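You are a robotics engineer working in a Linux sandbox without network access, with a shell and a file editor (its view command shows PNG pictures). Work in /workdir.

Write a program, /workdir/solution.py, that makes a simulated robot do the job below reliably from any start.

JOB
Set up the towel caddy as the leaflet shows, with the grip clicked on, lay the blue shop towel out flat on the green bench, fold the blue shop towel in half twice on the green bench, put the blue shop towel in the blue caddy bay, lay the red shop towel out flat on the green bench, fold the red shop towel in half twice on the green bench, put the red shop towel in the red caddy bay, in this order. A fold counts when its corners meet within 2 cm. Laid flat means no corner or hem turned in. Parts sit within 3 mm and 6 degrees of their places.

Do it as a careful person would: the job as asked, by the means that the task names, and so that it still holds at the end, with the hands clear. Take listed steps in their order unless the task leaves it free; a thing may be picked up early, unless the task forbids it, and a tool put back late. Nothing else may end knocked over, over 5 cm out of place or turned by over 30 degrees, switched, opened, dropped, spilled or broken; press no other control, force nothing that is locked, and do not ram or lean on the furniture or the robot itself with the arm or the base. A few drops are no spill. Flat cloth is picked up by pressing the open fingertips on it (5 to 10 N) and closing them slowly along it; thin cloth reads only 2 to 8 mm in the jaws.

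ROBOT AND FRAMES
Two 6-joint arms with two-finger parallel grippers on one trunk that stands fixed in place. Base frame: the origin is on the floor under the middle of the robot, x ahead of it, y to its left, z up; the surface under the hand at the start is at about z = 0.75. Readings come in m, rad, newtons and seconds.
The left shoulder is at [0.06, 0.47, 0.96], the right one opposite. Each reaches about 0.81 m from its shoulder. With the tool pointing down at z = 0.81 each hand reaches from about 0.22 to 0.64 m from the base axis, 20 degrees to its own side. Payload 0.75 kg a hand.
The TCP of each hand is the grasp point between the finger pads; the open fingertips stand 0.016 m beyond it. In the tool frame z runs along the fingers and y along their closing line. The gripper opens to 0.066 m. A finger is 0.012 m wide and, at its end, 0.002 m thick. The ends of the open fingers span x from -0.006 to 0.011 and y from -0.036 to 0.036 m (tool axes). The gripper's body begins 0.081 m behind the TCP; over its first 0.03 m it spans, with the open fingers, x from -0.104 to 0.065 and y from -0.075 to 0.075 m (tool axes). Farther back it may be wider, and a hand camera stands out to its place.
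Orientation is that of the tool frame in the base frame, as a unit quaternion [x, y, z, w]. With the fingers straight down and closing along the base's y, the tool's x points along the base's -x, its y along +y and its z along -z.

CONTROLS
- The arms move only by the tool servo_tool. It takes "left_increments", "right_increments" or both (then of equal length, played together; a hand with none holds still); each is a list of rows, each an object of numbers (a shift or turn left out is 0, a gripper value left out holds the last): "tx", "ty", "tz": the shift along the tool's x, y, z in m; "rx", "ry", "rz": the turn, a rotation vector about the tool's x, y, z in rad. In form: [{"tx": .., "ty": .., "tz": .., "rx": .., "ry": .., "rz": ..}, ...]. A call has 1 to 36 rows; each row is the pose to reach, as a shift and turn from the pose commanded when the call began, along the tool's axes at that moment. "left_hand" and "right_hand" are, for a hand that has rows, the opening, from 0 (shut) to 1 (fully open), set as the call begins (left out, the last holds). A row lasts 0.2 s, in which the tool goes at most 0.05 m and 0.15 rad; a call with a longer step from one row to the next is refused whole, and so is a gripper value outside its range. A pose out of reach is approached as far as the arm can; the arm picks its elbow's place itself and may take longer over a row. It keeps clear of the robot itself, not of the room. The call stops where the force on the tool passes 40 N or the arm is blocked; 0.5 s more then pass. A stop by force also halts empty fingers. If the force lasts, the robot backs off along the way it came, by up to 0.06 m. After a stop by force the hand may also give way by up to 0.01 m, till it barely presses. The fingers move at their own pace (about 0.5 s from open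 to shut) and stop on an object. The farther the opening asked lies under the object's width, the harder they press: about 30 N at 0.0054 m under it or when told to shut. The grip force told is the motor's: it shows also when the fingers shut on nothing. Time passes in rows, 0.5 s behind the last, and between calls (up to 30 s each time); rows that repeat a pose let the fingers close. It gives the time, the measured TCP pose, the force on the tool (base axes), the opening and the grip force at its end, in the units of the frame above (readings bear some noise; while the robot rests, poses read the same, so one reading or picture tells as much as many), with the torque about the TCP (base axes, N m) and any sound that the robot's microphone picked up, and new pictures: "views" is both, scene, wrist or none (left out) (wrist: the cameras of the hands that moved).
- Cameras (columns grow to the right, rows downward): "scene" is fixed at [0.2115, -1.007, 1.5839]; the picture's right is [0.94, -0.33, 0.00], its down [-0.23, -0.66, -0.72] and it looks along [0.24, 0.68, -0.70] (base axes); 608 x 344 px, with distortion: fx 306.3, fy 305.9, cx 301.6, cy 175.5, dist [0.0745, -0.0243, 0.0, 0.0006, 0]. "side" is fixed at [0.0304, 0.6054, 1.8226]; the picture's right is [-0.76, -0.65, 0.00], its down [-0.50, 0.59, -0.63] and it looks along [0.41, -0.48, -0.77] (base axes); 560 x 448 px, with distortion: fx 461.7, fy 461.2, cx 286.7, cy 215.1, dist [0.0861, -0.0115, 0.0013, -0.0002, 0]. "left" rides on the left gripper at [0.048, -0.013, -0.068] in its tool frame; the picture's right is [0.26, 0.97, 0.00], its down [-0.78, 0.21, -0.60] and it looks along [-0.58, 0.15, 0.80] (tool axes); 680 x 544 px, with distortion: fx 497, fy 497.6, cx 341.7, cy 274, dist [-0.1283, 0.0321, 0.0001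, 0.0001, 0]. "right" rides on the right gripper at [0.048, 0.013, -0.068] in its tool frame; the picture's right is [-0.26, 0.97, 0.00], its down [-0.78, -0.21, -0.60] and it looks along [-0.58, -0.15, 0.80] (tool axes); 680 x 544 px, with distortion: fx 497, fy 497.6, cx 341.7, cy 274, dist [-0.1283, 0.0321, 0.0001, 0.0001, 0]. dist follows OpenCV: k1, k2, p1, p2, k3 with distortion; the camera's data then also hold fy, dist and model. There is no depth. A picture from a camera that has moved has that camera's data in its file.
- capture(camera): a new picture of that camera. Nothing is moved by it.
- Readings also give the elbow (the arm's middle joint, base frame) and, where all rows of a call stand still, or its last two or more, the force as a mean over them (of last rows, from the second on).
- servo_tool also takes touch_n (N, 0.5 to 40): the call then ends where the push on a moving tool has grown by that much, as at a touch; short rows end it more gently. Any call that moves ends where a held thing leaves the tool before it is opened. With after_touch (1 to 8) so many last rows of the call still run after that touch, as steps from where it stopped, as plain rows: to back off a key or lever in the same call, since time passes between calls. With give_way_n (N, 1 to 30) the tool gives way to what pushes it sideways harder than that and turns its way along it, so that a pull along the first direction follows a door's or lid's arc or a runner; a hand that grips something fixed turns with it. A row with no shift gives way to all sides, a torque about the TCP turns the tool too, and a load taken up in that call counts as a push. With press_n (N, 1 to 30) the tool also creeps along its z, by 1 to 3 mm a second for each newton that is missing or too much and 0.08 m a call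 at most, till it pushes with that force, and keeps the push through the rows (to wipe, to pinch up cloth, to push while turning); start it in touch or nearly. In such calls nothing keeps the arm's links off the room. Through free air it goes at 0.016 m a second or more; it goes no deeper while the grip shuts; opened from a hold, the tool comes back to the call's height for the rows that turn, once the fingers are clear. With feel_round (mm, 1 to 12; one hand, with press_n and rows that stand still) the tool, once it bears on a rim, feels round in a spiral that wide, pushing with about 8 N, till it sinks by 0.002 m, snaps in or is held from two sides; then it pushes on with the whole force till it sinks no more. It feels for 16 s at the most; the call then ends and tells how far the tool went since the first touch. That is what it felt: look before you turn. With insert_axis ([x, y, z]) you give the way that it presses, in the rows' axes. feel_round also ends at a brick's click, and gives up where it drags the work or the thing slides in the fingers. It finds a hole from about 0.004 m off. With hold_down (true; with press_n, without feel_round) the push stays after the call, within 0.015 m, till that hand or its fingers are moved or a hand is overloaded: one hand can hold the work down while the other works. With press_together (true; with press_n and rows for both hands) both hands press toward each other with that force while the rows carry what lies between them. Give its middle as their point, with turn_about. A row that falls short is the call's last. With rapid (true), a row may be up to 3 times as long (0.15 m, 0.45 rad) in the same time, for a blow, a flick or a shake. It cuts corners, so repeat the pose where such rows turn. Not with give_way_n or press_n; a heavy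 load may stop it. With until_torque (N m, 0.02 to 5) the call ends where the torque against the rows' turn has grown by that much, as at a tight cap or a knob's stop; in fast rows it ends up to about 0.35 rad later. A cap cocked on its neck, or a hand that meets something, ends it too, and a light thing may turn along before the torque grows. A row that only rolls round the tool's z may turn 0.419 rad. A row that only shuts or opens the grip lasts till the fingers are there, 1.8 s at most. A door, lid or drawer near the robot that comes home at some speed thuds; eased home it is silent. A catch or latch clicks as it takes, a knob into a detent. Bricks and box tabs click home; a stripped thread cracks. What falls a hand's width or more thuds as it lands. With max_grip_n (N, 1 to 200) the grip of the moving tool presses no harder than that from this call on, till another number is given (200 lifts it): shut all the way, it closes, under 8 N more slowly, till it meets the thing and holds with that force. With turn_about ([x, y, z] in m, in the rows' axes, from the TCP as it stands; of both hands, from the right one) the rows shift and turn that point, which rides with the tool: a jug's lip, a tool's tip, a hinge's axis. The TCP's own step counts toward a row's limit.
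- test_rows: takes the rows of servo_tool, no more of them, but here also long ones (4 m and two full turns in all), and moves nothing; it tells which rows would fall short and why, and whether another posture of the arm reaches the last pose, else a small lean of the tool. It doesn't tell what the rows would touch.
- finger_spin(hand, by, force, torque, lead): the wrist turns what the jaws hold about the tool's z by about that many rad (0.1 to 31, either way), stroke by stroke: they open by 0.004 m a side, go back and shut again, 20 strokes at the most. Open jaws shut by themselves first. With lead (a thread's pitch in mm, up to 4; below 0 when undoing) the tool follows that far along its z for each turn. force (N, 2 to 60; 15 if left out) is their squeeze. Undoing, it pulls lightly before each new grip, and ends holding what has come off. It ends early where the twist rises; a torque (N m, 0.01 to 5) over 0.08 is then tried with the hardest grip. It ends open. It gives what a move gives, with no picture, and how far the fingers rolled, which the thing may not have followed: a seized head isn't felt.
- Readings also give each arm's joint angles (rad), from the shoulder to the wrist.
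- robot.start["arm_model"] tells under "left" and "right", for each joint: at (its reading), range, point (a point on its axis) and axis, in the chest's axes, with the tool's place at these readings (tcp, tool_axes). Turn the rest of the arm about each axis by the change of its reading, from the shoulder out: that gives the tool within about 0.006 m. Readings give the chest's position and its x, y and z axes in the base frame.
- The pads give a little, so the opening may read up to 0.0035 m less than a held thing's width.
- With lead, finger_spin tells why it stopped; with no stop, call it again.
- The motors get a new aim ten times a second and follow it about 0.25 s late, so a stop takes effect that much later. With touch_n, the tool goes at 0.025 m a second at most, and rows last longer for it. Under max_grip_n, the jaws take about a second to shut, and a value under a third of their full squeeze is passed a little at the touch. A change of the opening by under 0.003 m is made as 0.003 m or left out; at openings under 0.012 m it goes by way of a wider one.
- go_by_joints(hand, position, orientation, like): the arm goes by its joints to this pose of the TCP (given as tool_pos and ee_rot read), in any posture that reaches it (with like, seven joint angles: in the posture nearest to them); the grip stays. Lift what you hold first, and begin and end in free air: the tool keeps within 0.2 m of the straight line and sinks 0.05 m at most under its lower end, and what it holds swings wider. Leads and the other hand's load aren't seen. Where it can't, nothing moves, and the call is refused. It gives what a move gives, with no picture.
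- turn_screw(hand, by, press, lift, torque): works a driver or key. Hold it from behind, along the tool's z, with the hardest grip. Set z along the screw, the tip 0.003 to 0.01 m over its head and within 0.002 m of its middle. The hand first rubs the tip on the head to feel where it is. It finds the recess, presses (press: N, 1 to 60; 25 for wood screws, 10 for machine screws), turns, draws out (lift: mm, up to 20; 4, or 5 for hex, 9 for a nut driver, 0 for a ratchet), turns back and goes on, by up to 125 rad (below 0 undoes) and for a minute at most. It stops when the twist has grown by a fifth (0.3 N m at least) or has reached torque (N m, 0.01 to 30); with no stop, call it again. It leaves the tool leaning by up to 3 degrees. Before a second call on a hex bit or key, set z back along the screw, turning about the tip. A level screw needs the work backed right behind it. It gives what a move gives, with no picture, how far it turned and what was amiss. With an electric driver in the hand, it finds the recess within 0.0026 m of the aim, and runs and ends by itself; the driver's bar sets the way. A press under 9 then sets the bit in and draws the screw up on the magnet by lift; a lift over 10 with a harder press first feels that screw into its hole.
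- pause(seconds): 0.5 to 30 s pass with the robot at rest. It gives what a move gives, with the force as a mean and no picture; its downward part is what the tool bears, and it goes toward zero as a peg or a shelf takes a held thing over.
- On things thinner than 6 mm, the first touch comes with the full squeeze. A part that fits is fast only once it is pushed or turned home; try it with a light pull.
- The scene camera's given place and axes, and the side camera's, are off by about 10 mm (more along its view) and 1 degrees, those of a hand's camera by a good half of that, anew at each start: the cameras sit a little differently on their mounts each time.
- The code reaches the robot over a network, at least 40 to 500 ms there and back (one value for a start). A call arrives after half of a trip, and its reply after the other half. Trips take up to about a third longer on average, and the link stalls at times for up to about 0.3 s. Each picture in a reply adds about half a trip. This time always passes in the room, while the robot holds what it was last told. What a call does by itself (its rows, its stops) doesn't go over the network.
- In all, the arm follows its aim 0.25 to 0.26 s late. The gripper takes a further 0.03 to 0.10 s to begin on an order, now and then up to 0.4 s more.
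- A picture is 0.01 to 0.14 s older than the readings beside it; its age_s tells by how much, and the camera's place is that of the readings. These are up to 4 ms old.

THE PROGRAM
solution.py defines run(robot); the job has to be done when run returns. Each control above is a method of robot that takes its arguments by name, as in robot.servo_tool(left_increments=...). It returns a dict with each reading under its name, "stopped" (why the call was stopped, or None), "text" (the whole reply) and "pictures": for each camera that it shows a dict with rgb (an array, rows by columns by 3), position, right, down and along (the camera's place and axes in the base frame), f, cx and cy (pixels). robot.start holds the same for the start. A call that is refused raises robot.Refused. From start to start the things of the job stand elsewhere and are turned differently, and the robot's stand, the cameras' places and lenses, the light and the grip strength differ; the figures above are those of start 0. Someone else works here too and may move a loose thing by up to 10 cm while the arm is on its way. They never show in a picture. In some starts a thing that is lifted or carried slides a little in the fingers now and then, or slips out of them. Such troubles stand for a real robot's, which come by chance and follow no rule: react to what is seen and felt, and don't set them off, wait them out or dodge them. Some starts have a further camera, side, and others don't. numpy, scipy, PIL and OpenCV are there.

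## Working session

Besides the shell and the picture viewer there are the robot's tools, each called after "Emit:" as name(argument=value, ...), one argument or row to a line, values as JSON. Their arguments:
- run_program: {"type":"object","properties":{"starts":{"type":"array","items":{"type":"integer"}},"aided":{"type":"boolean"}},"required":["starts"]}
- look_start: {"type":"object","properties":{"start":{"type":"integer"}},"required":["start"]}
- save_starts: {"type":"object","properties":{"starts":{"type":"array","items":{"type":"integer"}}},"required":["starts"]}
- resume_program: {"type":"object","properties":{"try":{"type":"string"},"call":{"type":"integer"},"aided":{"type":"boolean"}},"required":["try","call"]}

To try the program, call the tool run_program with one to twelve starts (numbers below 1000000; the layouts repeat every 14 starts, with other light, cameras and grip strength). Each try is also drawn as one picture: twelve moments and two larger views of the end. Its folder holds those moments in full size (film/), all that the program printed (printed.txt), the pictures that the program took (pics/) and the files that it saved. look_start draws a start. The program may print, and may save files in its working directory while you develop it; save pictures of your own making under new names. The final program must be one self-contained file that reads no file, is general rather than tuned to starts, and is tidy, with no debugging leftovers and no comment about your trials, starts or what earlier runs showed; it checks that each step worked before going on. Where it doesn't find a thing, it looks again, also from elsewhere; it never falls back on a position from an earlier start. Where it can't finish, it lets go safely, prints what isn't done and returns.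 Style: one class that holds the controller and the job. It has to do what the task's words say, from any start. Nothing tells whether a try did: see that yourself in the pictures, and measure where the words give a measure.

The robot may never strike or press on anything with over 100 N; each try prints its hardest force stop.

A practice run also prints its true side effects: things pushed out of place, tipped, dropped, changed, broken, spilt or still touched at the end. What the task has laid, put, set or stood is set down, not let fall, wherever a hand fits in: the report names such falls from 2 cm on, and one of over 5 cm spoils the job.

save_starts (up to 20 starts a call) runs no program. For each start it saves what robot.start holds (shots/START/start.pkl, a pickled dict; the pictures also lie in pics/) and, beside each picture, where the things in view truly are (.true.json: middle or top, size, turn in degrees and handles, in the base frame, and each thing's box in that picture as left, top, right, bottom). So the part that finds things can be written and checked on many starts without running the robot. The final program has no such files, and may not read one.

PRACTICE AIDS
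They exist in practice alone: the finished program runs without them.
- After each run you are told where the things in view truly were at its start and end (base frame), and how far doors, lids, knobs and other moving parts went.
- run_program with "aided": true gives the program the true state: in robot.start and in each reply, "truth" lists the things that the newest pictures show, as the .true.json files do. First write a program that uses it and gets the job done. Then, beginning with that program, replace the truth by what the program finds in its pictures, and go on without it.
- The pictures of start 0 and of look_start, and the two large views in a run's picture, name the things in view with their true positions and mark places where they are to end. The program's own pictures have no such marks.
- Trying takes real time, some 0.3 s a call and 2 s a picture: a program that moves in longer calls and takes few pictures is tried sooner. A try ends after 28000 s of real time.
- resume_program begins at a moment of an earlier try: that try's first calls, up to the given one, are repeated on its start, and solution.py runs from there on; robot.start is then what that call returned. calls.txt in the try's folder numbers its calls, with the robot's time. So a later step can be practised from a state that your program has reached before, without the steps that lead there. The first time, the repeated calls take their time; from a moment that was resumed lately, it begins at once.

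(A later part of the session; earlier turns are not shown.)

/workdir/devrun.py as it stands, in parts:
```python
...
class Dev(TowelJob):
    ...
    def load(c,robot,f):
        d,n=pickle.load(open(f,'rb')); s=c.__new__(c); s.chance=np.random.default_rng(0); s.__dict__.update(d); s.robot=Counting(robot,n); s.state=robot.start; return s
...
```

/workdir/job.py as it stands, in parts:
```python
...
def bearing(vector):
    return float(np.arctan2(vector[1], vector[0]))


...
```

View /workdir/v/a.png

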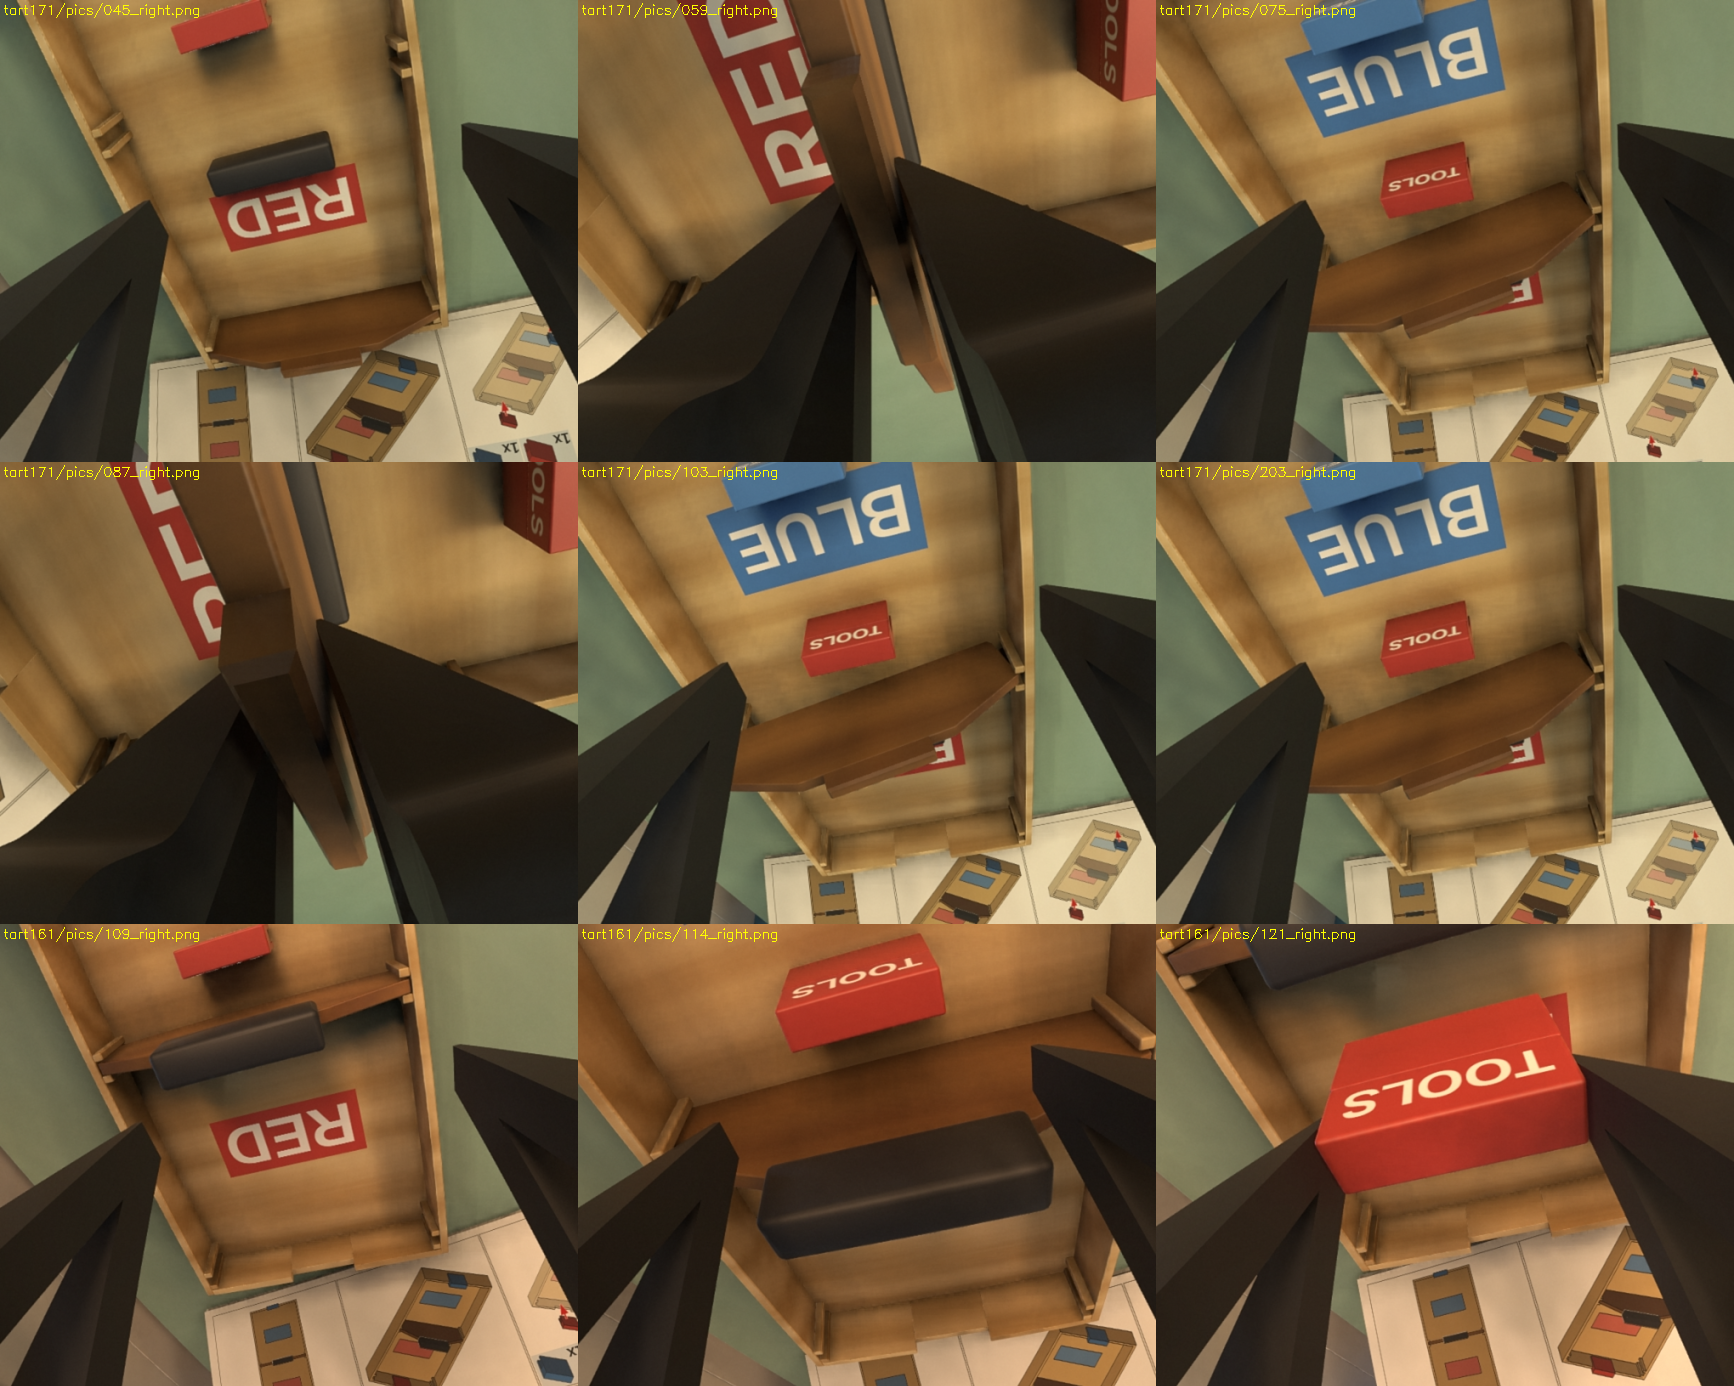

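```bash
cd /workdir; cat > t45.py <<'E'
import pickle,glob,sys,numpy as np
from job import *
np.set_printoptions(precision=1,suppress=True,linewidth=200)
d=sys.argv[1]; a,b=int(sys.argv[2]),int(sys.argv[3])
for f in sorted(glob.glob(d+'/views/*.pkl')):
    n=int(f[-7:-4])
    if a<=n<=b:
        v,caddy,held,T=pickle.load(open(f,'rb')); T=T['things'] if isinstance(T,dict) else T
        print(n,'caddy est',caddy and (caddy[0]*1000,round(np.degrees(bearing(caddy[1][:,0])),2)))
        for t in T:
            if any(k in t['name'] for k in sys.argv[4].split(',')): print('   ',{k:x for k,x in t.items() if k not in('box','boxes')})
E
python3 t45.py runs/072_start171 37 82 caddy,divider | cut -c1-330; python3 t45.py runs/072_start161 91 113 "caddy,red" | cut -c1-330; tail -30 runs/072_start171/printed.txt | cut -c1-300
```

```text
37 caddy est (array([ 413.1, -371.8,  750. ]), np.float64(-0.3))
    {'name': 'towel caddy', 'centre': [0.408, -0.375, 0.772], 'size': [0.202, 0.412, 0.045], 'yaw': -91.0, 'tilt': 0, 'foot_top_z': [0.75, 0.795]}
    {'name': 'caddy divider', 'centre': [0.598, -0.376, 0.792], 'size': [0.188, 0.008, 0.072], 'yaw': -91.0, 'tilt': 0, 'foot_top_z': [0.756, 0.828]}
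    {'name': 'divider grip', 'centre': [0.458, -0.375, 0.769], 'size': [0.084, 0.02, 0.026], 'yaw': -91.0, 'tilt': 0, 'foot_top_z': [0.756, 0.782]}
    {'name': 'blue caddy bay', 'top': [0.308, -0.374, 0.756], 'size': [0.178, 0.178], 'yaw': -91.0}
    {'name': 'red caddy bay', 'top': [0.502, -0.376, 0.756], 'size': [0.178, 0.178], 'yaw': -91.0}
40 caddy est (array([ 413.1, -371.3,  750. ]), np.float64(-0.25))
    {'name': 'towel caddy', 'centre': [0.408, -0.375, 0.772], 'size': [0.202, 0.412, 0.045], 'yaw': -91.0, 'tilt': 0, 'foot_top_z': [0.75, 0.795]}
    {'name': 'caddy divider', 'centre': [0.598, -0.376, 0.792], 'size': [0.188, 0.008, 0.072], 'yaw': -91.0, 'tilt': 0, 'foot_top_z': [0.756, 0.828]}
    {'name': 'divider grip', 'centre': [0.458, -0.375, 0.769], 'size': [0.084, 0.02, 0.026], 'yaw': -91.0, 'tilt': 0, 'foot_top_z': [0.756, 0.782]}
    {'name': 'blue caddy bay', 'top': [0.308, -0.374, 0.756], 'size': [0.178, 0.178], 'yaw': -91.0}
    {'name': 'red caddy bay', 'top': [0.502, -0.376, 0.756], 'size': [0.178, 0.178], 'yaw': -91.0}
    {'name': 'towel caddy leaflet', 'centre': [0.735, -0.35, 0.883], 'size': [0.42, 0.193, 0.265], 'yaw': -91.0, 'tilt': 0, 'foot_top_z': [0.75, 1.015]}
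46 caddy est (array([ 412.9, -371.9,  750. ]), np.float64(-0.3))
    {'name': 'towel caddy', 'centre': [0.408, -0.375, 0.772], 'size': [0.202, 0.412, 0.045], 'yaw': -91.0, 'tilt': 0, 'foot_top_z': [0.75, 0.795]}
    {'name': 'caddy divider', 'centre': [0.458, -0.375, 0.849], 'size': [0.188, 0.008, 0.072], 'yaw': -90.0, 'tilt': 0, 'foot_top_z': [0.813, 0.885]}
    {'name': 'divider grip', 'centre': [0.458, -0.375, 0.769], 'size': [0.084, 0.02, 0.026], 'yaw': -91.0, 'tilt': 0, 'foot_top_z': [0.756, 0.782]}
    {'name': 'blue caddy bay', 'top': [0.308, -0.374, 0.756], 'size': [0.178, 0.178], 'yaw': -91.0}
    {'name': 'red caddy bay', 'top': [0.502, -0.376, 0.756], 'size': [0.178, 0.178], 'yaw': -91.0}
    {'name': 'towel caddy leaflet', 'centre': [0.735, -0.35, 0.883], 'size': [0.42, 0.193, 0.265], 'yaw': -91.0, 'tilt': 0, 'foot_top_z': [0.75, 1.015]}
59 caddy est (array([ 412.9, -371.9,  750. ]), np.float64(-0.3))
    {'name': 'towel caddy', 'centre': [0.409, -0.375, 0.772], 'size': [0.202, 0.412, 0.045], 'yaw': -91.0, 'tilt': 0, 'foot_top_z': [0.75, 0.795]}
    {'name': 'caddy divider', 'centre': [0.409, -0.377, 0.811], 'size': [0.188, 0.008, 0.072], 'yaw': -91.0, 'tilt': 13, 'foot_top_z': [0.756, 0.867]}
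    {'name': 'divider grip', 'centre': [0.459, -0.376, 0.769], 'size': [0.084, 0.02, 0.026], 'yaw': -91.0, 'tilt': 0, 'foot_top_z': [0.756, 0.782]}
    {'name': 'blue caddy bay', 'top': [0.309, -0.374, 0.756], 'size': [0.178, 0.178], 'yaw': -91.0}
    {'name': 'red caddy bay', 'top': [0.503, -0.376, 0.756], 'size': [0.178, 0.178], 'yaw': -91.0}
62 caddy est (array([ 414.1, -372.2,  750. ]), np.float64(-0.31))
    {'name': 'towel caddy', 'centre': [0.409, -0.375, 0.772], 'size': [0.202, 0.412, 0.045], 'yaw': -91.0, 'tilt': 0, 'foot_top_z': [0.75, 0.795]}
    {'name': 'caddy divider', 'centre': [0.409, -0.377, 0.811], 'size': [0.188, 0.008, 0.072], 'yaw': -91.0, 'tilt': 13, 'foot_top_z': [0.756, 0.867]}
    {'name': 'divider grip', 'centre': [0.459, -0.376, 0.769], 'size': [0.084, 0.02, 0.026], 'yaw': -91.0, 'tilt': 0, 'foot_top_z': [0.756, 0.782]}
    {'name': 'blue caddy bay', 'top': [0.309, -0.374, 0.756], 'size': [0.178, 0.178], 'yaw': -91.0}
    {'name': 'red caddy bay', 'top': [0.503, -0.376, 0.756], 'size': [0.178, 0.178], 'yaw': -91.0}
    {'name': 'towel caddy leaflet', 'centre': [0.735, -0.35, 0.883], 'size': [0.42, 0.193, 0.265], 'yaw': -91.0, 'tilt': 0, 'foot_top_z': [0.75, 1.015]}
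68 caddy est (array([ 414.3, -372.2,  750. ]), np.float64(-0.23))
    {'name': 'towel caddy', 'centre': [0.409, -0.375, 0.772], 'size': [0.202, 0.412, 0.045], 'yaw': -91.0, 'tilt': 0, 'foot_top_z': [0.75, 0.795]}
    {'name': 'caddy divider', 'centre': [0.461, -0.377, 0.865], 'size': [0.188, 0.008, 0.072], 'yaw': -91.0, 'tilt': 12, 'foot_top_z': [0.81, 0.921]}
    {'name': 'divider grip', 'centre': [0.459, -0.376, 0.769], 'size': [0.084, 0.02, 0.026], 'yaw': -91.0, 'tilt': 0, 'foot_top_z': [0.756, 0.782]}
    {'name': 'blue caddy bay', 'top': [0.309, -0.374, 0.756], 'size': [0.178, 0.178], 'yaw': -91.0}
    {'name': 'red caddy bay', 'top': [0.503, -0.376, 0.756], 'size': [0.178, 0.178], 'yaw': -91.0}
    {'name': 'towel caddy leaflet', 'centre': [0.735, -0.35, 0.883], 'size': [0.42, 0.193, 0.265], 'yaw': -91.0, 'tilt': 0, 'foot_top_z': [0.75, 1.015]}
81 caddy est (array([ 414.3, -372.2,  750. ]), np.float64(-0.23))
    {'name': 'towel caddy', 'centre': [0.409, -0.375, 0.772], 'size': [0.202, 0.412, 0.045], 'yaw': -91.0, 'tilt': 0, 'foot_top_z': [0.75, 0.795]}
    {'name': 'caddy divider', 'centre': [0.409, -0.376, 0.811], 'size': [0.188, 0.008, 0.072], 'yaw': -90.0, 'tilt': 12, 'foot_top_z': [0.756, 0.866]}
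    {'name': 'divider grip', 'centre': [0.459, -0.376, 0.769], 'size': [0.084, 0.02, 0.026], 'yaw': -91.0, 'tilt': 0, 'foot_top_z': [0.756, 0.782]}
    {'name': 'blue caddy bay', 'top': [0.309, -0.374, 0.756], 'size': [0.178, 0.178], 'yaw': -91.0}
    {'name': 'red caddy bay', 'top': [0.503, -0.376, 0.756], 'size': [0.178, 0.178], 'yaw': -91.0}
    {'name': 'towel caddy leaflet', 'centre': [0.735, -0.35, 0.883], 'size': [0.42, 0.193, 0.265], 'yaw': -91.0, 'tilt': 0, 'foot_top_z': [0.75, 1.015]}
91 caddy est (array([ 421.7, -412.1,  750. ]), np.float64(-10.01))
    {'name': 'towel caddy', 'centre': [0.419, -0.408, 0.772], 'size': [0.202, 0.412, 0.045], 'yaw': -100.0, 'tilt': 0, 'foot_top_z': [0.75, 0.795]}
    {'name': 'caddy divider', 'centre': [0.419, -0.408, 0.792], 'size': [0.188, 0.008, 0.072], 'yaw': -100.0, 'tilt': 0, 'foot_top_z': [0.756, 0.828]}
    {'name': 'red name clip', 'centre': [0.378, -0.401, 0.776], 'size': [0.05, 0.015, 0.04], 'yaw': -100.0, 'tilt': 0, 'foot_top_z': [0.756, 0.796]}
    {'name': 'blue caddy bay', 'top': [0.32, -0.391, 0.756], 'size': [0.178, 0.178], 'yaw': -100.0}
    {'name': 'red shop towel', 'centre': [0.499, 0.257, 0.767], 'corners': [[0.546, 0.196, 0.77], [0.596, 0.307, 0.756], [0.478, 0.359, 0.751], [0.396, 0.221, 0.752]], 'top_z': 0.797, 'own_corners': [[0.396, 0.221, 0.752], [0.456, 0.223, 0.751], [0.594, 0.3, 0.751], [0.478, 0.359, 0.751]], 'lies_open': 0.28}
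    {'name': 'red caddy bay', 'top': [0.512, -0.424, 0.756], 'size': [0.178, 0.178], 'yaw': -100.0}
94 caddy est (array([ 421.7, -411.6,  750. ]), np.float64(-9.96))
    {'name': 'towel caddy', 'centre': [0.419, -0.408, 0.772], 'size': [0.202, 0.412, 0.045], 'yaw': -100.0, 'tilt': 0, 'foot_top_z': [0.75, 0.795]}
    {'name': 'caddy divider', 'centre': [0.419, -0.408, 0.792], 'size': [0.188, 0.008, 0.072], 'yaw': -100.0, 'tilt': 0, 'foot_top_z': [0.756, 0.828]}
    {'name': 'red name clip', 'centre': [0.378, -0.401, 0.776], 'size': [0.05, 0.015, 0.04], 'yaw': -100.0, 'tilt': 0, 'foot_top_z': [0.756, 0.796]}
    {'name': 'blue caddy bay', 'top': [0.32, -0.391, 0.756], 'size': [0.178, 0.178], 'yaw': -100.0}
    {'name': 'red shop towel', 'centre': [0.499, 0.257, 0.767], 'corners': [[0.546, 0.196, 0.77], [0.596, 0.307, 0.756], [0.478, 0.359, 0.751], [0.396, 0.221, 0.752]], 'top_z': 0.797, 'own_corners': [[0.396, 0.221, 0.752], [0.456, 0.223, 0.751], [0.594, 0.3, 0.751], [0.478, 0.359, 0.751]], 'lies_open': 0.28}
    {'name': 'red caddy bay', 'top': [0.512, -0.424, 0.756], 'size': [0.178, 0.178], 'yaw': -100.0}
    {'name': 'towel caddy leaflet', 'centre': [0.759, -0.38, 0.883], 'size': [0.42, 0.193, 0.265], 'yaw': -90.0, 'tilt': 0, 'foot_top_z': [0.75, 1.015]}
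100 caddy est (array([ 421.7, -411.6,  750. ]), np.float64(-9.96))
    {'name': 'towel caddy', 'centre': [0.419, -0.408, 0.772], 'size': [0.202, 0.412, 0.045], 'yaw': -100.0, 'tilt': 0, 'foot_top_z': [0.75, 0.795]}
    {'name': 'caddy divider', 'centre': [0.419, -0.408, 0.792], 'size': [0.188, 0.008, 0.072], 'yaw': -100.0, 'tilt': 0, 'foot_top_z': [0.756, 0.828]}
    {'name': 'red name clip', 'centre': [0.45, -0.412, 0.874], 'size': [0.05, 0.015, 0.04], 'yaw': -100.0, 'tilt': 0, 'foot_top_z': [0.854, 0.894]}
    {'name': 'blue caddy bay', 'top': [0.32, -0.391, 0.756], 'size': [0.178, 0.178], 'yaw': -100.0}
    {'name': 'red shop towel', 'centre': [0.499, 0.257, 0.767], 'corners': [[0.546, 0.196, 0.77], [0.596, 0.307, 0.756], [0.478, 0.359, 0.751], [0.396, 0.221, 0.752]], 'top_z': 0.797, 'own_corners': [[0.396, 0.221, 0.752], [0.456, 0.223, 0.751], [0.594, 0.3, 0.751], [0.478, 0.359, 0.751]], 'lies_open': 0.28}
    {'name': 'red caddy bay', 'top': [0.511, -0.424, 0.756], 'size': [0.178, 0.178], 'yaw': -100.0}
    {'name': 'towel caddy leaflet', 'centre': [0.759, -0.38, 0.883], 'size': [0.42, 0.193, 0.265], 'yaw': -90.0, 'tilt': 0, 'foot_top_z': [0.75, 1.015]}
106 caddy est (array([ 421.7, -411.6,  750. ]), np.float64(-9.96))
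    {'name': 'towel caddy', 'centre': [0.419, -0.408, 0.772], 'size': [0.202, 0.412, 0.045], 'yaw': -100.0, 'tilt': 0, 'foot_top_z': [0.75, 0.795]}
    {'name': 'caddy divider', 'centre': [0.419, -0.408, 0.792], 'size': [0.188, 0.008, 0.072], 'yaw': -100.0, 'tilt': 0, 'foot_top_z': [0.756, 0.828]}
    {'name': 'red name clip', 'centre': [0.451, -0.413, 0.875], 'size': [0.05, 0.015, 0.04], 'yaw': -100.0, 'tilt': 0, 'foot_top_z': [0.855, 0.895]}
    {'name': 'blue caddy bay', 'top': [0.32, -0.391, 0.756], 'size': [0.178, 0.178], 'yaw': -100.0}
    {'name': 'red shop towel', 'centre': [0.499, 0.257, 0.767], 'corners': [[0.546, 0.196, 0.77], [0.596, 0.307, 0.756], [0.478, 0.359, 0.751], [0.396, 0.221, 0.752]], 'top_z': 0.797, 'own_corners': [[0.396, 0.221, 0.752], [0.456, 0.223, 0.751], [0.594, 0.3, 0.751], [0.478, 0.359, 0.751]], 'lies_open': 0.28}
    {'name': 'red caddy bay', 'top': [0.512, -0.424, 0.756], 'size': [0.178, 0.178], 'yaw': -100.0}
    {'name': 'towel caddy leaflet', 'centre': [0.759, -0.38, 0.883], 'size': [0.42, 0.193, 0.265], 'yaw': -90.0, 'tilt': 0, 'foot_top_z': [0.75, 1.015]}
112 caddy est (array([ 421.7, -411.6,  750. ]), np.float64(-9.96))
    {'name': 'towel caddy', 'centre': [0.419, -0.408, 0.772], 'size': [0.202, 0.412, 0.045], 'yaw': -100.0, 'tilt': 0, 'foot_top_z': [0.75, 0.795]}
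    {'name': 'caddy divider', 'centre': [0.419, -0.408, 0.792], 'size': [0.188, 0.008, 0.072], 'yaw': -100.0, 'tilt': 0, 'foot_top_z': [0.756, 0.828]}
    {'name': 'red name clip', 'centre': [0.451, -0.413, 0.876], 'size': [0.05, 0.015, 0.04], 'yaw': -100.0, 'tilt': 0, 'foot_top_z': [0.856, 0.896]}
    {'name': 'blue caddy bay', 'top': [0.32, -0.391, 0.756], 'size': [0.178, 0.178], 'yaw': -100.0}
    {'name': 'red shop towel', 'centre': [0.499, 0.257, 0.767], 'corners': [[0.546, 0.196, 0.77], [0.596, 0.307, 0.756], [0.478, 0.359, 0.751], [0.396, 0.221, 0.752]], 'top_z': 0.797, 'own_corners': [[0.396, 0.221, 0.752], [0.456, 0.223, 0.751], [0.594, 0.3, 0.751], [0.478, 0.359, 0.751]], 'lies_open': 0.28}
    {'name': 'red caddy bay', 'top': [0.512, -0.424, 0.756], 'size': [0.178, 0.178], 'yaw': -100.0}
    {'name': 'towel caddy leaflet', 'centre': [0.759, -0.38, 0.883], 'size': [0.42, 0.193, 0.265], 'yaw': -90.0, 'tilt': 0, 'foot_top_z': [0.75, 1.015]}
```

```bash
cd /workdir; for d in runs/072_start*; do echo -n "${d##*start} "; grep -m1 calibration $d/log.txt | cut -c1-10 | tr '\n' ' '; awk '/saved grip/{f=1} /saved red_clip|ASSEMBLY/{f=0} f&&/entered/{printf "%s ", $5} f&&/track/{printf "[%s] ", $4}' $d/log.txt; python3 - <<E
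import pickle
d,n=pickle.load(open('$d/cal.pkl','rb')); import numpy as np
print((d['caddy'][0]*1000).round(), round(np.degrees(np.arctan2(d['caddy'][1][1,0],d['caddy'][1][0,0])),1), (d['arms']['right'].offset*1000).round())
E
done; grep -m1 calibration runs/072_start161/log.txt; head -30 runs/072_start161/log.txt | cut -c1-150; ls runs/072_start161/film
```

```text
161 [33 60s] c [False] 7.1 [False] 7.2 [True] 7.3 [True] 7.3 [True] 7.2 [False] 7.3 [ 425. -411.  750.] -10.0 [ 18.   5. -12. -81. -10. -47.]
162 [33 69s] c [True] 0.481 -2.9 [ 417. -388.  750.] -5.4 [-30.  -3.   7.  79.  31.   7.]
163 [33 64s] c [True] -1.1 -2.5 [ 423. -400.  750.] -9.6 [ 10.  -1.   5. -19. -45.   9.]
164 [33 56s] c [True] 0.152 -5.5 [ 414. -408.  750.] -13.7 [ -0.   5.  -5. -11.   6. -17.]
165 [33 55s] c [False] 2.7 -2.9 [ 400. -400.  750.] 2.8 [ -7.   5.  -4.  30. -20. -40.]
166 [33 70s] c [True] -0.0907 -4.3 [ 406. -402.  750.] -4.6 [-30.   1.  -4.  91.  19. -18.]
167 [33 58s] c [True] -0.289 -2.0 [ 405. -381.  750.] -7.3 [ -9.   1.   8.  15. -12.  34.]
168 [33 63s] c [True] -0.726 -2.9 [ 417. -388.  750.] 4.3 [-11.  11.   7.  30.  -7. -49.]
169 [33 65s] c [False] -0.814 -1.9 [ 419. -388.  750.] 7.4 [ -5.   4.  -2. -26.   4. -11.]
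170 [33 57s] c [False] -0.197 -3.2 [ 426. -388.  750.] -5.9 [-14.  -4.  -9.  45.  20.  -9.]
171 [33 71s] c [ 413. -372.  750.] -0.3 [  7.   8.   2. -10. -23.  26.]
172 [33 56s] c [False] 6.6 [False] 6.4 [False] 6.6 [False] -1.1 7.9 [False] 8.4 [False] -6.2 -4.2 [False] -1.1 -2.5 [ 431. -406.  750.] -4.4 [ 26.   7.   1. -92. -32. -78.]
[33 60s] calibration 15 [300, 166, 205, 188, 160, 162, 193, 222, 230, 83, 175, 276, 244, 172] 11 [1.3, 1.3, 1.3, 1.3, 2.6, 0.653, 0.761, 1.8, 1.7, 0.903, 1.4, 0.987, 0.871, 1.1]
[0 0s] TUNE {'bites': [0.04, 0.055], 'seed': [0.035, 0.017], 'pin': False, 'nip': 10, 'stow': 0, 'insets': [0.02, 0.02], 'way': 1, 'lean': 1.0, 'shift
[33 60s] calibration 15 [300, 166, 205, 188, 160, 162, 193, 222, 230, 83, 175, 276, 244, 172] 11 [1.3, 1.3, 1.3, 1.3, 2.6, 0.653, 0.761, 1.8, 1.7, 0.9
[33 60s] saved cal call 33 05:36:20
[37 66s] divider find [0.2, None, 0.75, None, 0.16, None, 0.72, None]
[37 66s] divider best [[191.1, 0.5, 5.8], [0.1, -0.1, 0.2]]
[43 76s] shut 0.007 [[189.0, 0.7, 4.1], [0.1, -0.0, -0.1]]
[46 79s] held 0.346 [0.00519, -0.125, -0.247, -1.8, -0.0101, -0.00331]
[46 79s] track False [0.0, 0.0, 0.0, 0.0, 0.0, 0.0]
[49 87s] entered None -2.2 [-3.1, -1.4, -7.3] 0.007
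[50 91s] entered None -1.9 [1.7, -0.4, 5.1] 0.007
[52 93s] press 4 [-0.7, 0.3, 53.6] [0.2, -0.5, 12.4]
[59 101s] seated divider 0.853 [0.649, 146] [0.579, -0.683, 0.109, -7.4, -10.8, -5.4]
[59 101s] saved divider call 59 05:37:19
[63 105s] grip find [0.69, 0.38, None, 0.31, None, 0.29]
[63 105s] grip best [[50.3, -0.8, 6.0], [-0.0, 0.0, -0.1]]
[66 109s] hover [0.385, 30, [[50.5, -0.9, 6.0], [-0.0, 0.0, 0.0]]]
[69 113s] shut 0.0192 [[50.2, -0.4, 5.4], [0.2, 0.1, -0.0]]
[72 116s] held 0.911 [-0.0248, 0.796, -0.539, 0.207, -0.0556, 0.0168]
[72 116s] track True [0.467, -0.888, 0.0, 0.0, 0.0, 0.21]
[75 124s] entered None -0.723 [1.8, 0.4, -6.2] 0.0192
[76 128s] entered None -2.1 [-2.9, -1.9, 4.3] 0.0192
[78 130s] press 4 [-1.1, -0.5, 76.4] [3.6, -0.5, 17.4]
[79 131s] press 8 [-1.0, -0.5, 76.3] [2.5, 2.0, 24.2]
[80] TEXT ['heard: snap']
[80 132s] press 12 [-1.3, -0.6, 75.1] [-12.0, -1.4, 26.6]
[87 140s] seated grip 1.0 [1.0, 112] [0.407, 0.435, 0.664, 0.126, 0.0477, 1.5]
[87 140s] saved grip call 87 05:38:13
[91 143s] red clip find [0.77, 0.94, 0.52, 0.44, 0.51, 0.39]
[91 143s] red clip best [[-41.6, -0.1, 5.9], [-0.0, -0.0, 0.1]]
[94 147s] hover [0.99, 99, [[-41.3, -0.3, 5.9], [-0.0, -0.0, 0.1]]]
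00_0s.png
01_25s.png
02_55s.png
03_83s.png
04_109s.png
05_140s.png
06_177s.png
07_227s.png
08_284s.png
09_354s.png
10_438s.png
11_538s.png
```

```bash
cd /workdir; cat src/p4_calib.py; for d in runs/072_start*; do echo -n "${d##*start} "; grep -m1 calibration $d/log.txt | sed 's/.*\] 11/11/;s/.*\] 10/10/'; done
```

```text
    # ----------------------------------------------------------------- calibration

    def park(self, hand):
        if np.linalg.norm(self.pose(hand)[0] - PARKED[hand]) > 0.02:
            self.jump(hand, (np.array(PARKED[hand]), hand_down(0.0)))

    @staticmethod
    def search_caddy(view):
        """The rough pose that best matches the caddy's colours, anywhere on the bench."""
        step, points = 0.006, grid((0.0, -0.9), (1.0, 0.7), 0.006, 0.02)
        pixels = pixels_of(view, points)
        maps = {kind: sample(view.masks[kind], pixels) for kind in ("wood", "green", "red", "blue")}
        maps["tray"] = maps["wood"] - maps["green"]
        x, y = np.mgrid[-44:45, -44:45] * step
        best = (-np.inf,)
        for yaw in np.arange(-3.1, 3.2, 0.07):
            u, v = x * np.cos(yaw) + y * np.sin(yaw), y * np.cos(yaw) - x * np.sin(yaw)
            beyond = np.maximum(np.abs(u) - CADDY_U, np.abs(v) - CADDY_V)
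            kernels = {"tray": 2.0 * (beyond < 0) - (beyond < 0.03)}
            kernels.update({colour: 2.0 * (np.abs(u - middle) < 0.025) * (np.abs(v) < 0.055)
                            for colour, middle in LABELS.items()})
            score = sum(cv2.filter2D(maps[kind], -1, kernel) for kind, kernel in kernels.items())
            best = max(best, (float(score.max()), int(score.argmax()), yaw))
        return at(points.reshape(-1, 3)[best[1]], 0), turn([0, 0, best[2]])

    def sight_caddy(self, view, guess, doubt=0.025):
        """The best fit of the caddy's edges near a guessed pose, or None."""
        starts = [compose(guess, (doubt * np.array([u, v, 0]), np.eye(3)))
                  for u, v in ((0, 0), (1, 0), (-1, 0), (0, 1), (0, -1))[:5 if doubt else 1]]
        fits = [self.fit_model(view, start, self.caddy_edges, (30, 16, 8, 4, 3)[0 if doubt else 2:],
                               [0.03] * 3 + [0.1] * 3) for start in starts]
        return max((fit for fit in fits if fit and fit.support > 70), key=lambda fit: fit.support, default=None)

    def sight_fingers(self, view):
        """The camera's pose in the tool frame, from the fingers' outline. None if that is unclear."""
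        fit = self.fit_model(view, view.tool, lambda eye: self.finger_edges(view.width), (80, 50, 30, 16, 8, 4, 3),
                             [0.01] * 3 + [0.02] * 3)
        return fit if fit and fit.support > max(50, 0.85 * fit.traced) else None

    def solve_calibration(self, sights, finger_sights):
        """Joint offsets, camera mounts, shoulder poses and the caddy's place that explain the fits.

        Returns each sight's misfit in standard deviations.
        """
        def whitener(fit, floor):
            covariance = 0.15 * np.linalg.inv(fit.information + np.eye(6)) + np.diag(np.repeat(floor, 3) ** 2)
            return np.linalg.cholesky(np.linalg.inv(covariance)).T

        def misfits(x):
            for arm, own in zip(self.arms.values(), (x[:17], x[17:34])):
                tilt = turn([own[15], own[16], 0])
                arm.offset, arm.mount, arm.lost = own[:6], nudge(arm.read_mount, own[6:12]), True
                arm.base = (own[12:15] + arm.points[1] - tilt @ arm.points[1], tilt)
            self.caddy = (at(guess[0][:2] + x[34:36], 0), turn([0, 0, bearing(guess[1][:, 0]) + x[36]]))
            rows = []
            for fit, weight in zip(sights + finger_sights, weights):
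                arm = self.arms[fit.view.hand]
                camera = arm.mount
                if len(rows) < len(sights):
                    tool = self.forward(fit.view.hand, fit.view.motors + arm.offset)[0]
                    camera = compose(invert(self.caddy), compose(tool, camera))
                rows.append(weight @ gap(fit.camera, camera))
            return np.r_[np.concatenate(rows), x / spread]

        guess = sights[0].pose
        weights = [whitener(fit, (0.0003, 0.001)) for fit in sights]
        weights += [whitener(fit, (0.0002, 0.002)) for fit in finger_sights]
        spread = np.r_[np.tile(CALIBRATION_SPREAD, 2), 0.05, 0.05, 0.2]
        x = least_squares(misfits, np.zeros(37), x_scale=spread, max_nfev=6).x
        x = least_squares(misfits, x, x_scale=spread, loss="soft_l1", f_scale=3, max_nfev=8).x
        return np.sqrt((misfits(x)[:6 * len(sights)].reshape(-1, 6) ** 2).mean(1))

    def find_caddy(self):
        """Looks over the bench from high up till the caddy shows."""
        for x, y, yaw in ((0.30, -0.38, 0), (0.32, -0.25, -30), (0.36, -0.42, 40), (0.30, -0.15, 30)):
            self.jump("right", (np.array([x, y, 1.08]), hand_down(np.radians(yaw), np.radians(-25))))
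            view = self.look("right")
            sight = self.sight_caddy(view, self.search_caddy(view))
            if sight and sight.support > 180:
                return sight
        raise JobError("the caddy is not to be seen")

    def update(self, view):
        """The view with its poses brought up to the present calibration."""
        arm = self.arms[view.hand]
        view.tool = self.forward(view.hand, view.motors + arm.offset)[0]
        view.camera = compose(view.tool, arm.mount)
        return view

    def tour_caddy(self, varied):
        """Takes each hand through its views of the caddy, calibrating as it goes.

        Returns the views and the sights of the fingers. A varied tour has twice as many views, all a little different.
        """
        sights, fingers = [self.find_caddy()], []
        views, self.caddy = [sights[0].view], sights[0].pose
        for hand, rows in CADDY_VIEWS.items():
            for row in rows * (1 + varied):
                row = row + varied * self.chance.normal(size=6) * np.repeat([0.012, 5], 3)
                if self.try_jump(hand, (at(self.caddy[0], 0) + row[:3], hand_down(*np.radians(row[3:])))):
                    views.append(self.look(hand))
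                    sights += filter(None, [self.sight_caddy(views[-1], self.caddy)])
                    fingers += filter(None, [self.sight_fingers(views[-1])])
                    misfit = self.solve_calibration(sights, fingers)
                    if misfit.max() > 5:
                        sights.pop(int(np.argmax(misfit)))
                        self.solve_calibration(sights, fingers)
            self.park(hand)
        return views, fingers

    def calibrate(self):
        """Learns where hands and cameras truly are, from many views of the caddy."""
        self.park("left")
        for attempt in range(4):
            views, fingers = self.tour_caddy(attempt > 0)
            sights = list(filter(None, [self.sight_caddy(self.update(view), self.caddy, 0) for view in views]))
            misfit = self.solve_calibration(sights, fingers) if sights else []
            self.log("calibration", len(views), [fit.support for fit in sights], len(fingers), misfit)
            sights = [fit for fit, miss in zip(sights, misfit) if miss < 3.5]
            if len(sights) > 0.65 * len(views) and all(
                    sum(fit.view.hand == hand for fit in sights) > 3 and any(fit.view.hand == hand for fit in fingers)
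                    for hand in HANDS):
                self.solve_calibration(sights, fingers)
                return
        raise JobError("the hands could not be calibrated")
161 11 [1.3, 1.3, 1.3, 1.3, 2.6, 0.653, 0.761, 1.8, 1.7, 0.903, 1.4, 0.987, 0.871, 1.1]
162 [33 69s] calibration 15 [254, 182, 194, 176, 170, 157, 183, 185, 227, 91, 178, 278, 249, 171] 13 [1.6, 1.2, 1.3, 1.7, 1.1, 1.9, 1.4, 2.0, 3.9, 0.425, 0.969, 1.4, 1.1, 0.812]
163 [33 64s] calibration 15 [297, 171, 210, 187, 183, 146, 192, 201, 242, 71, 182, 272, 241, 168] 12 [1.2, 1.2, 1.6, 0.83, 1.5, 1.0, 0.778, 1.2, 1.5, 1.6, 5.9, 1.5, 0.839, 3.3]
164 11 [1.2, 0.569, 0.794, 1.4, 1.5, 1.1, 0.951, 1.1, 0.858, 0.845, 1.4, 1.9, 1.8, 0.94]
165 [33 55s] calibration 15 [296, 178, 184, 159, 139, 157, 196, 214, 218, 107, 222, 239, 72, 237, 169] 12 [1.5, 0.976, 1.3, 1.5, 1.1, 1.3, 1.0, 0.952, 0.503, 0.858, 1.1, 0.584, 0.928, 0.777, 0.999]
166 [33 70s] calibration 15 [286, 203, 204, 196, 193, 175, 190, 206, 257, 78, 156, 267, 222, 158] 12 [0.704, 0.828, 1.3, 1.5, 2.5, 1.5, 0.861, 1.2, 6.5, 1.3, 0.884, 1.2, 0.934, 0.25]
167 11 [0.553, 1.1, 1.5, 1.9, 1.1, 1.1, 0.6, 0.952, 1.1, 0.712, 0.651, 1.4, 0.92, 0.654]
168 [33 63s] calibration 15 [308, 195, 187, 187, 164, 163, 182, 208, 234, 87, 217, 276, 277, 163] 12 [1.3, 0.955, 1.2, 0.958, 1.0, 0.812, 1.2, 0.692, 1.4, 0.778, 0.528, 1.0, 0.812, 0.531]
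169 [33 65s] calibration 15 [309, 178, 180, 173, 141, 157, 198, 203, 234, 114, 217, 272, 95, 256, 171] 12 [1.3, 0.592, 0.657, 1.3, 0.566, 1.5, 1.6, 0.955, 0.899, 1.5, 0.816, 0.32, 0.861, 0.92, 0.667]
170 [33 57s] calibration 15 [296, 166, 202, 167, 151, 160, 185, 224, 232, 80, 158, 276, 88, 226, 158] 13 [1.5, 0.98, 1.1, 1.2, 0.624, 1.1, 0.883, 1.0, 1.4, 1.2, 1.7, 2.5, 1.2, 0.915, 0.388]
171 11 [0.882, 0.767, 1.1, 1.6, 0.655, 1.0, 1.4, 1.3, 1.2, 0.757, 0.557, 0.794, 0.663, 0.975, 0.58]
172 [33 56s] calibration 15 [291, 163, 199, 167, 152, 168, 185, 227, 228, 81, 164, 276, 233, 167] 12 [1.6, 1.7, 1.7, 1.9, 2.5, 1.8, 1.5, 1.6, 2.1, 1.1, 1.4, 0.281, 1.3, 1.4]
```

```bash
cd /workdir; cat src/p3_vision.py
```

```text
    # ---------------------------------------------------------------------- vision

    @staticmethod
    def read_camera(picture):
        axes = np.array([picture["right"], picture["down"], picture["along"]]).T
        return np.array(picture["position"]), Rotation.from_matrix(axes).as_matrix()

    @staticmethod
    def white_balance(rgb):
        """Channel gains that give the bench its standard colour and brightness."""
        a, b, light = chroma(rgb, 2)
        bench = (light > 55) & (a > -0.34) & (a < 0.12) & (b > -0.45) & (b < -0.06) & (a + b < -0.22)
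        if bench.sum() < 3000:
            return np.ones(3, np.float32)
        gains = np.exp([-0.13 - np.median(a[bench]), 0, -0.25 - np.median(b[bench])])
        return (gains * 120 / np.median(rgb[..., 1][bench])).astype(np.float32)

    @staticmethod
    def classify(rgb):
        """A mask for each kind of colour, and for what may lie beside each colour of part."""
        a, b, light = chroma(rgb)
        lit = light > 30
        masks = dict(red=(a > 0.55) & (a + b > 0.2) & lit, blue=(b > 0.06) & (a < -0.08) & (b - a > 0.2) & (b > -0.35 * a) & lit,
                     wood=(a > 0.1) & (b < -0.33) & (a + b < 0) & lit, light=light > 70,
                     dark=(light < 62) & (np.abs(a - 0.02) < 0.22) & (np.abs(b + 0.1) < 0.24),
                     green=(a < 0) & (a + b < -0.18) & (b < 0.1) & (light > 18))
        masks["brown"] = (a > 0.33) & (a + b < 0) & ~masks["red"]
        masks["grey"] = ((np.abs(a - 0.03) < 0.17) & (b > -0.36) & (b < 0.14) & (a + b > -0.25) & (light < 125)
                         | (light < 46) & (np.abs(a) < 0.3))
        masks.update({"not " + part.colour: ~masks[part.colour] & ~masks["dark"] for part in PARTS})
        return {kind: mask * np.uint8(255) for kind, mask in masks.items()}

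    def make_view(self, hand, picture):
        """A hand camera's picture with its calibrated pose and its colour masks."""
        arm = self.arms[hand]
        tool = compose(arm.base, compose(self.read_camera(picture), invert(arm.read_mount)))
        motors = self.inverse(hand, tool, self.joints(hand) - arm.offset)[0]
        rgb = picture["rgb"] * arm.gains
        lens = np.array([[picture["f"], 0, picture["cx"]], [0, picture.get("fy", picture["f"]), picture["cy"]],
                         [0, 0, 1]])
        dist = np.array(picture.get("dist", [0.0] * 5))
        masks = self.classify(rgb)
        masks["seen"] = 255 - self.finger_shadow(lens, dist, arm.mount, self.width(hand), rgb.shape[:2])
        return self.update(SimpleNamespace(hand=hand, motors=motors, width=self.width(hand), lens=lens, dist=dist,
                                           rgb=np.clip(cv2.GaussianBlur(rgb, (0, 0), 0.6) + 0.5, 0, 255).astype(np.uint8),
                                           masks=masks))

    @staticmethod
    def finger_shadow(lens, dist, mount, width, shape):
        """The pixels that the hand's own fingers hide."""
        mask = np.zeros(shape, np.uint8)
        for side in (-1, 1):
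            outline = [(x, side * (width / 2 + y), z) for z, xs, ys in (
                (0.017, (-0.002, 0.0095), (-0.001, 0.003)), (-0.03, (-0.019, 0.019), (-0.001, 0.024)),
                (-0.055, (-0.028, 0.022), (-0.001, 0.034))) for x in xs for y in ys]
            edges = np.concatenate([np.linspace(a, b, 6) for a, b in itertools.combinations(outline, 2)])
            pixels = project(SimpleNamespace(lens=lens, dist=dist), mount, edges)
            cv2.fillConvexPoly(mask, cv2.convexHull(np.clip(pixels, -3000, 3000).astype(np.int32)), 255)
        return mask

    def look(self, hand):
        return self.make_view(hand, self.robot.capture(camera=hand)["pictures"][hand])

    def vantage(self, hand, target, distance, slant):
        """A reachable pose whose camera looks at the target, or None.

        slant is the camera's wished offset from above the target, as a share of its height.
        """
        arm = self.arms[hand]
        wished, easy = -unit([*slant, 1]), unit(target - at((0.34, 0.6 * arm.points[1][1]), 0.3))
        for share in np.linspace(0, 1, 11):
            along, options = unit(wished + share * (easy - wished)), []
            for spin in np.arange(-3, 3.1, 0.3):
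                right = unit(np.cross(heading(spin), along))
                rotation = np.array([right, np.cross(along, right), along]).T
                pose = compose((target - distance * along, rotation), invert(arm.mount))
                q = self.posture(hand, pose, 0.15) if self.clear_of_room(pose) and pose[0][0] > 0.2 else None
                if q is not None and abs(q[5]) < 2.6 and abs(q[3]) < 1.3:
                    options.append((abs(q[3]) + 0.3 * abs(q[5]), pose))
            if options:
                return min(options, key=lambda option: option[0])[1]
        return None

    @staticmethod
    def clear_of_room(pose):
        """Whether the gripper's body and camera keep off the bench, the leaflet and the side table."""
        x, y, z = np.vstack([body_of(pose), fingertips_of(pose)]).T
        return not ((z[:8] < BENCH_Z + 0.012).any() or (x > 0.8).any() or (y < -0.63).any()
                    or ((x > 0.64 + 0.45 * (z - BENCH_Z)) & (y < -0.15) & (z < 1.04)).any())

    @staticmethod
    def trace(view, camera, line, reach):
        """Seeks a model edge across its projection. Returns its points, their pixels and normals."""
        pixels = project(view, camera, line.points)
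        tangent = unit(project(view, camera, line.points + 1e-3 * line.tangent) - pixels)
        normal = tangent[:, ::-1] * [-1, 1]
        normal *= np.sign(((project(view, camera, line.points + 1e-3 * line.outward) - pixels)
                           * normal).sum(1))[:, None]
        steps = np.arange(-reach - 5, reach + 5.1, 0.5)
        across = pixels[:, None] + normal[:, None] * steps[:, None]
        count, rows = len(steps) - 20, np.arange(len(pixels))
        inside, outside = (sample(view.masks[kind], across) for kind in (line.inside, line.outside))
        colour = sample(view.rgb, across)
        contrast = np.linalg.norm(colour[:, 12:12 + count] - colour[:, 8:8 + count], axis=2)
        fits = np.minimum(np.mean([inside[:, k:k + count] for k in range(1, 7)], 0),
                          np.mean([outside[:, k:k + count] for k in range(14, 20)], 0)) > 0.75
        if line.inside == line.outside:
            fits &= contrast > 6
        best = np.argmax(fits * contrast * (1 - 0.5 * np.abs(steps[10:-10]) / reach), 1)
        found = fits[rows, best] & ((line.points - camera[0]) @ camera[1][:, 2] > 0.03)
        window = colour[rows[:, None], best[:, None] + np.arange(4, 17)]
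        window = window - window[:, :2].mean(1, keepdims=True)
        change = window[:, -2:].mean(1, keepdims=True)
        share = np.clip((window * change).sum(2) / ((change * change).sum(2) + 1e-6), 0, 1)
        shift = steps[best + 10] + (6.5 - share.sum(1)) / 2
        return line.points[found], (pixels + normal * shift[:, None])[found], normal[found]

    def fit_model(self, view, thing, model, reaches, spread):
        """Fits a thing's world pose to the edges in a view.

        model gives the edges seen from a point in the thing's frame; spread says how far each of the
        six freedoms (in the thing's frame) may differ from the guess.
        """
        prior = np.diag(1 / np.square(spread))
        step, camera = np.zeros(6), compose(invert(thing), view.camera)

        def seen_from(step):
            return compose(invert((step[:3], turn(step[3:]))), camera)

        for reach in reaches:
            traced = [self.trace(view, seen_from(step), line, reach) for line in model(seen_from(step)[0])]
            points, pixels, normals = map(np.concatenate, zip(*traced))
            if len(points) < 10:
                return None

            def misses(step):
                return ((project(view, seen_from(step), points) - pixels) * normals).sum(1)

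            for scale in np.maximum(reach / np.array([2, 4, 8, 8]), 0.6):
                miss = misses(step)
                slopes = np.array([misses(step + 1e-5 * axis) - miss for axis in np.eye(6)]).T / 1e-5
                weighted = slopes.T / (1 + (miss / scale) ** 2) / max(scale, 1) ** 2
                step = step - np.linalg.solve(weighted @ slopes + prior, weighted @ miss + prior @ step)
        camera, good = seen_from(step), np.abs(misses(step)) < 1.2
        slopes = np.array([((project(view, nudge(camera, 1e-5 * axis), points) - project(view, camera, points))
                            * normals).sum(1)[good] for axis in np.eye(6)]) / 1e-5
        return SimpleNamespace(pose=compose(thing, (step[:3], turn(step[3:]))), camera=camera, view=view,
                               support=int(good.sum()), traced=len(points), information=slopes @ slopes.T)

    @staticmethod
    def caddy_edges(eye):
        """The floor labels and the caddy's outline against the bench."""
        lines = []
        for colour, middle in LABELS.items():
            for side in (-1, 1):
                u, v = middle + side * 0.025, side * 0.055
                lines.append(edge((u, -0.055, 0.0067), (u, 0.055, 0.0067), (side, 0, 0), colour, "wood"))
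                lines.append(edge((middle - 0.025, v, 0.0067), (middle + 0.025, v, 0.0067), (0, side, 0),
                                  colour, "wood", 0.003))
        for side in (-1, 1):
            v, z = side * CADDY_V, RIM * (side * eye[1] < CADDY_V)
            lines.append(edge((-CADDY_U, v, z), (CADDY_U, v, z), (0, side, 1 if z else -1), "wood", "green", 0.006))
            for end in (-1, 1):
                u, z = end * CADDY_U, RIM * (end * eye[0] < CADDY_U)
                lines.append(edge((u, side * 0.035, z), (u, v, z), (end, 0, 1 if z else -1), "wood", "green"))
        return lines

    @staticmethod
    def part_edges(part, eye, any_colour=False):
        """The part's silhouette, seen from a point in its frame."""
        ring = np.array([(0, v, z) for v, z in part.outline] + [(0, -v, z) for v, z in part.outline[::-1]])
        normals = unit(np.cross(np.roll(ring, -1, 0) - ring, [1, 0, 0]))
        facing = ((eye - ring) * normals).sum(1) > 0
        half, corners, lines = np.array([part.thick / 2, 0, 0]), [], []
        for k, (start, end) in enumerate(zip(ring, np.roll(ring, -1, 0))):
            corners += [(start + side * half, end + side * half, normals[k] + [side, 0, 0]) for side in (-1, 1)
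                        if facing[k] != (side * eye[0] > half[0])]
            if facing[k] != facing[k - 1]:
                corners.append((start - half, start + half, normals[k] + normals[k - 1]))
        for start, end, outward in corners:
            along = unit(end - start)
            grazing = unit(np.cross(along, start - eye))
            shift = part.rounded * (grazing * np.sign(grazing @ outward) - outward)
            lines.append(edge(start + shift + part.rounded * along, end + shift - part.rounded * along, outward,
                              *(("seen", "seen") if any_colour else (part.colour, "not " + part.colour)), 0.002))
        return lines

    @staticmethod
    def finger_edges(width):
        """The outline of the fingers' ends, in the tool frame."""
        lines = []
        for side in (-1, 1):
            front, back = (np.array([x, side * (width / 2 - 0.0002), 0.0154]) for x in (-0.0011, 0.0088))
            heel = back + [0, side * 0.0018, 0]
            lines += [edge(front, back + [0, side * 0.0002, 0.0003], (0, 0, 1), "dark", "light", 0.0008),
                      edge(front, front + [-0.0126, side * 0.0035, -0.035], (-1, 0, 0), "dark", "light", 0.002),
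                      edge(heel, heel + [0.004, side * 0.0087, -0.02], (0.3, side * 0.3, 1), "dark", "light", 0.0015)]
        return lines
```

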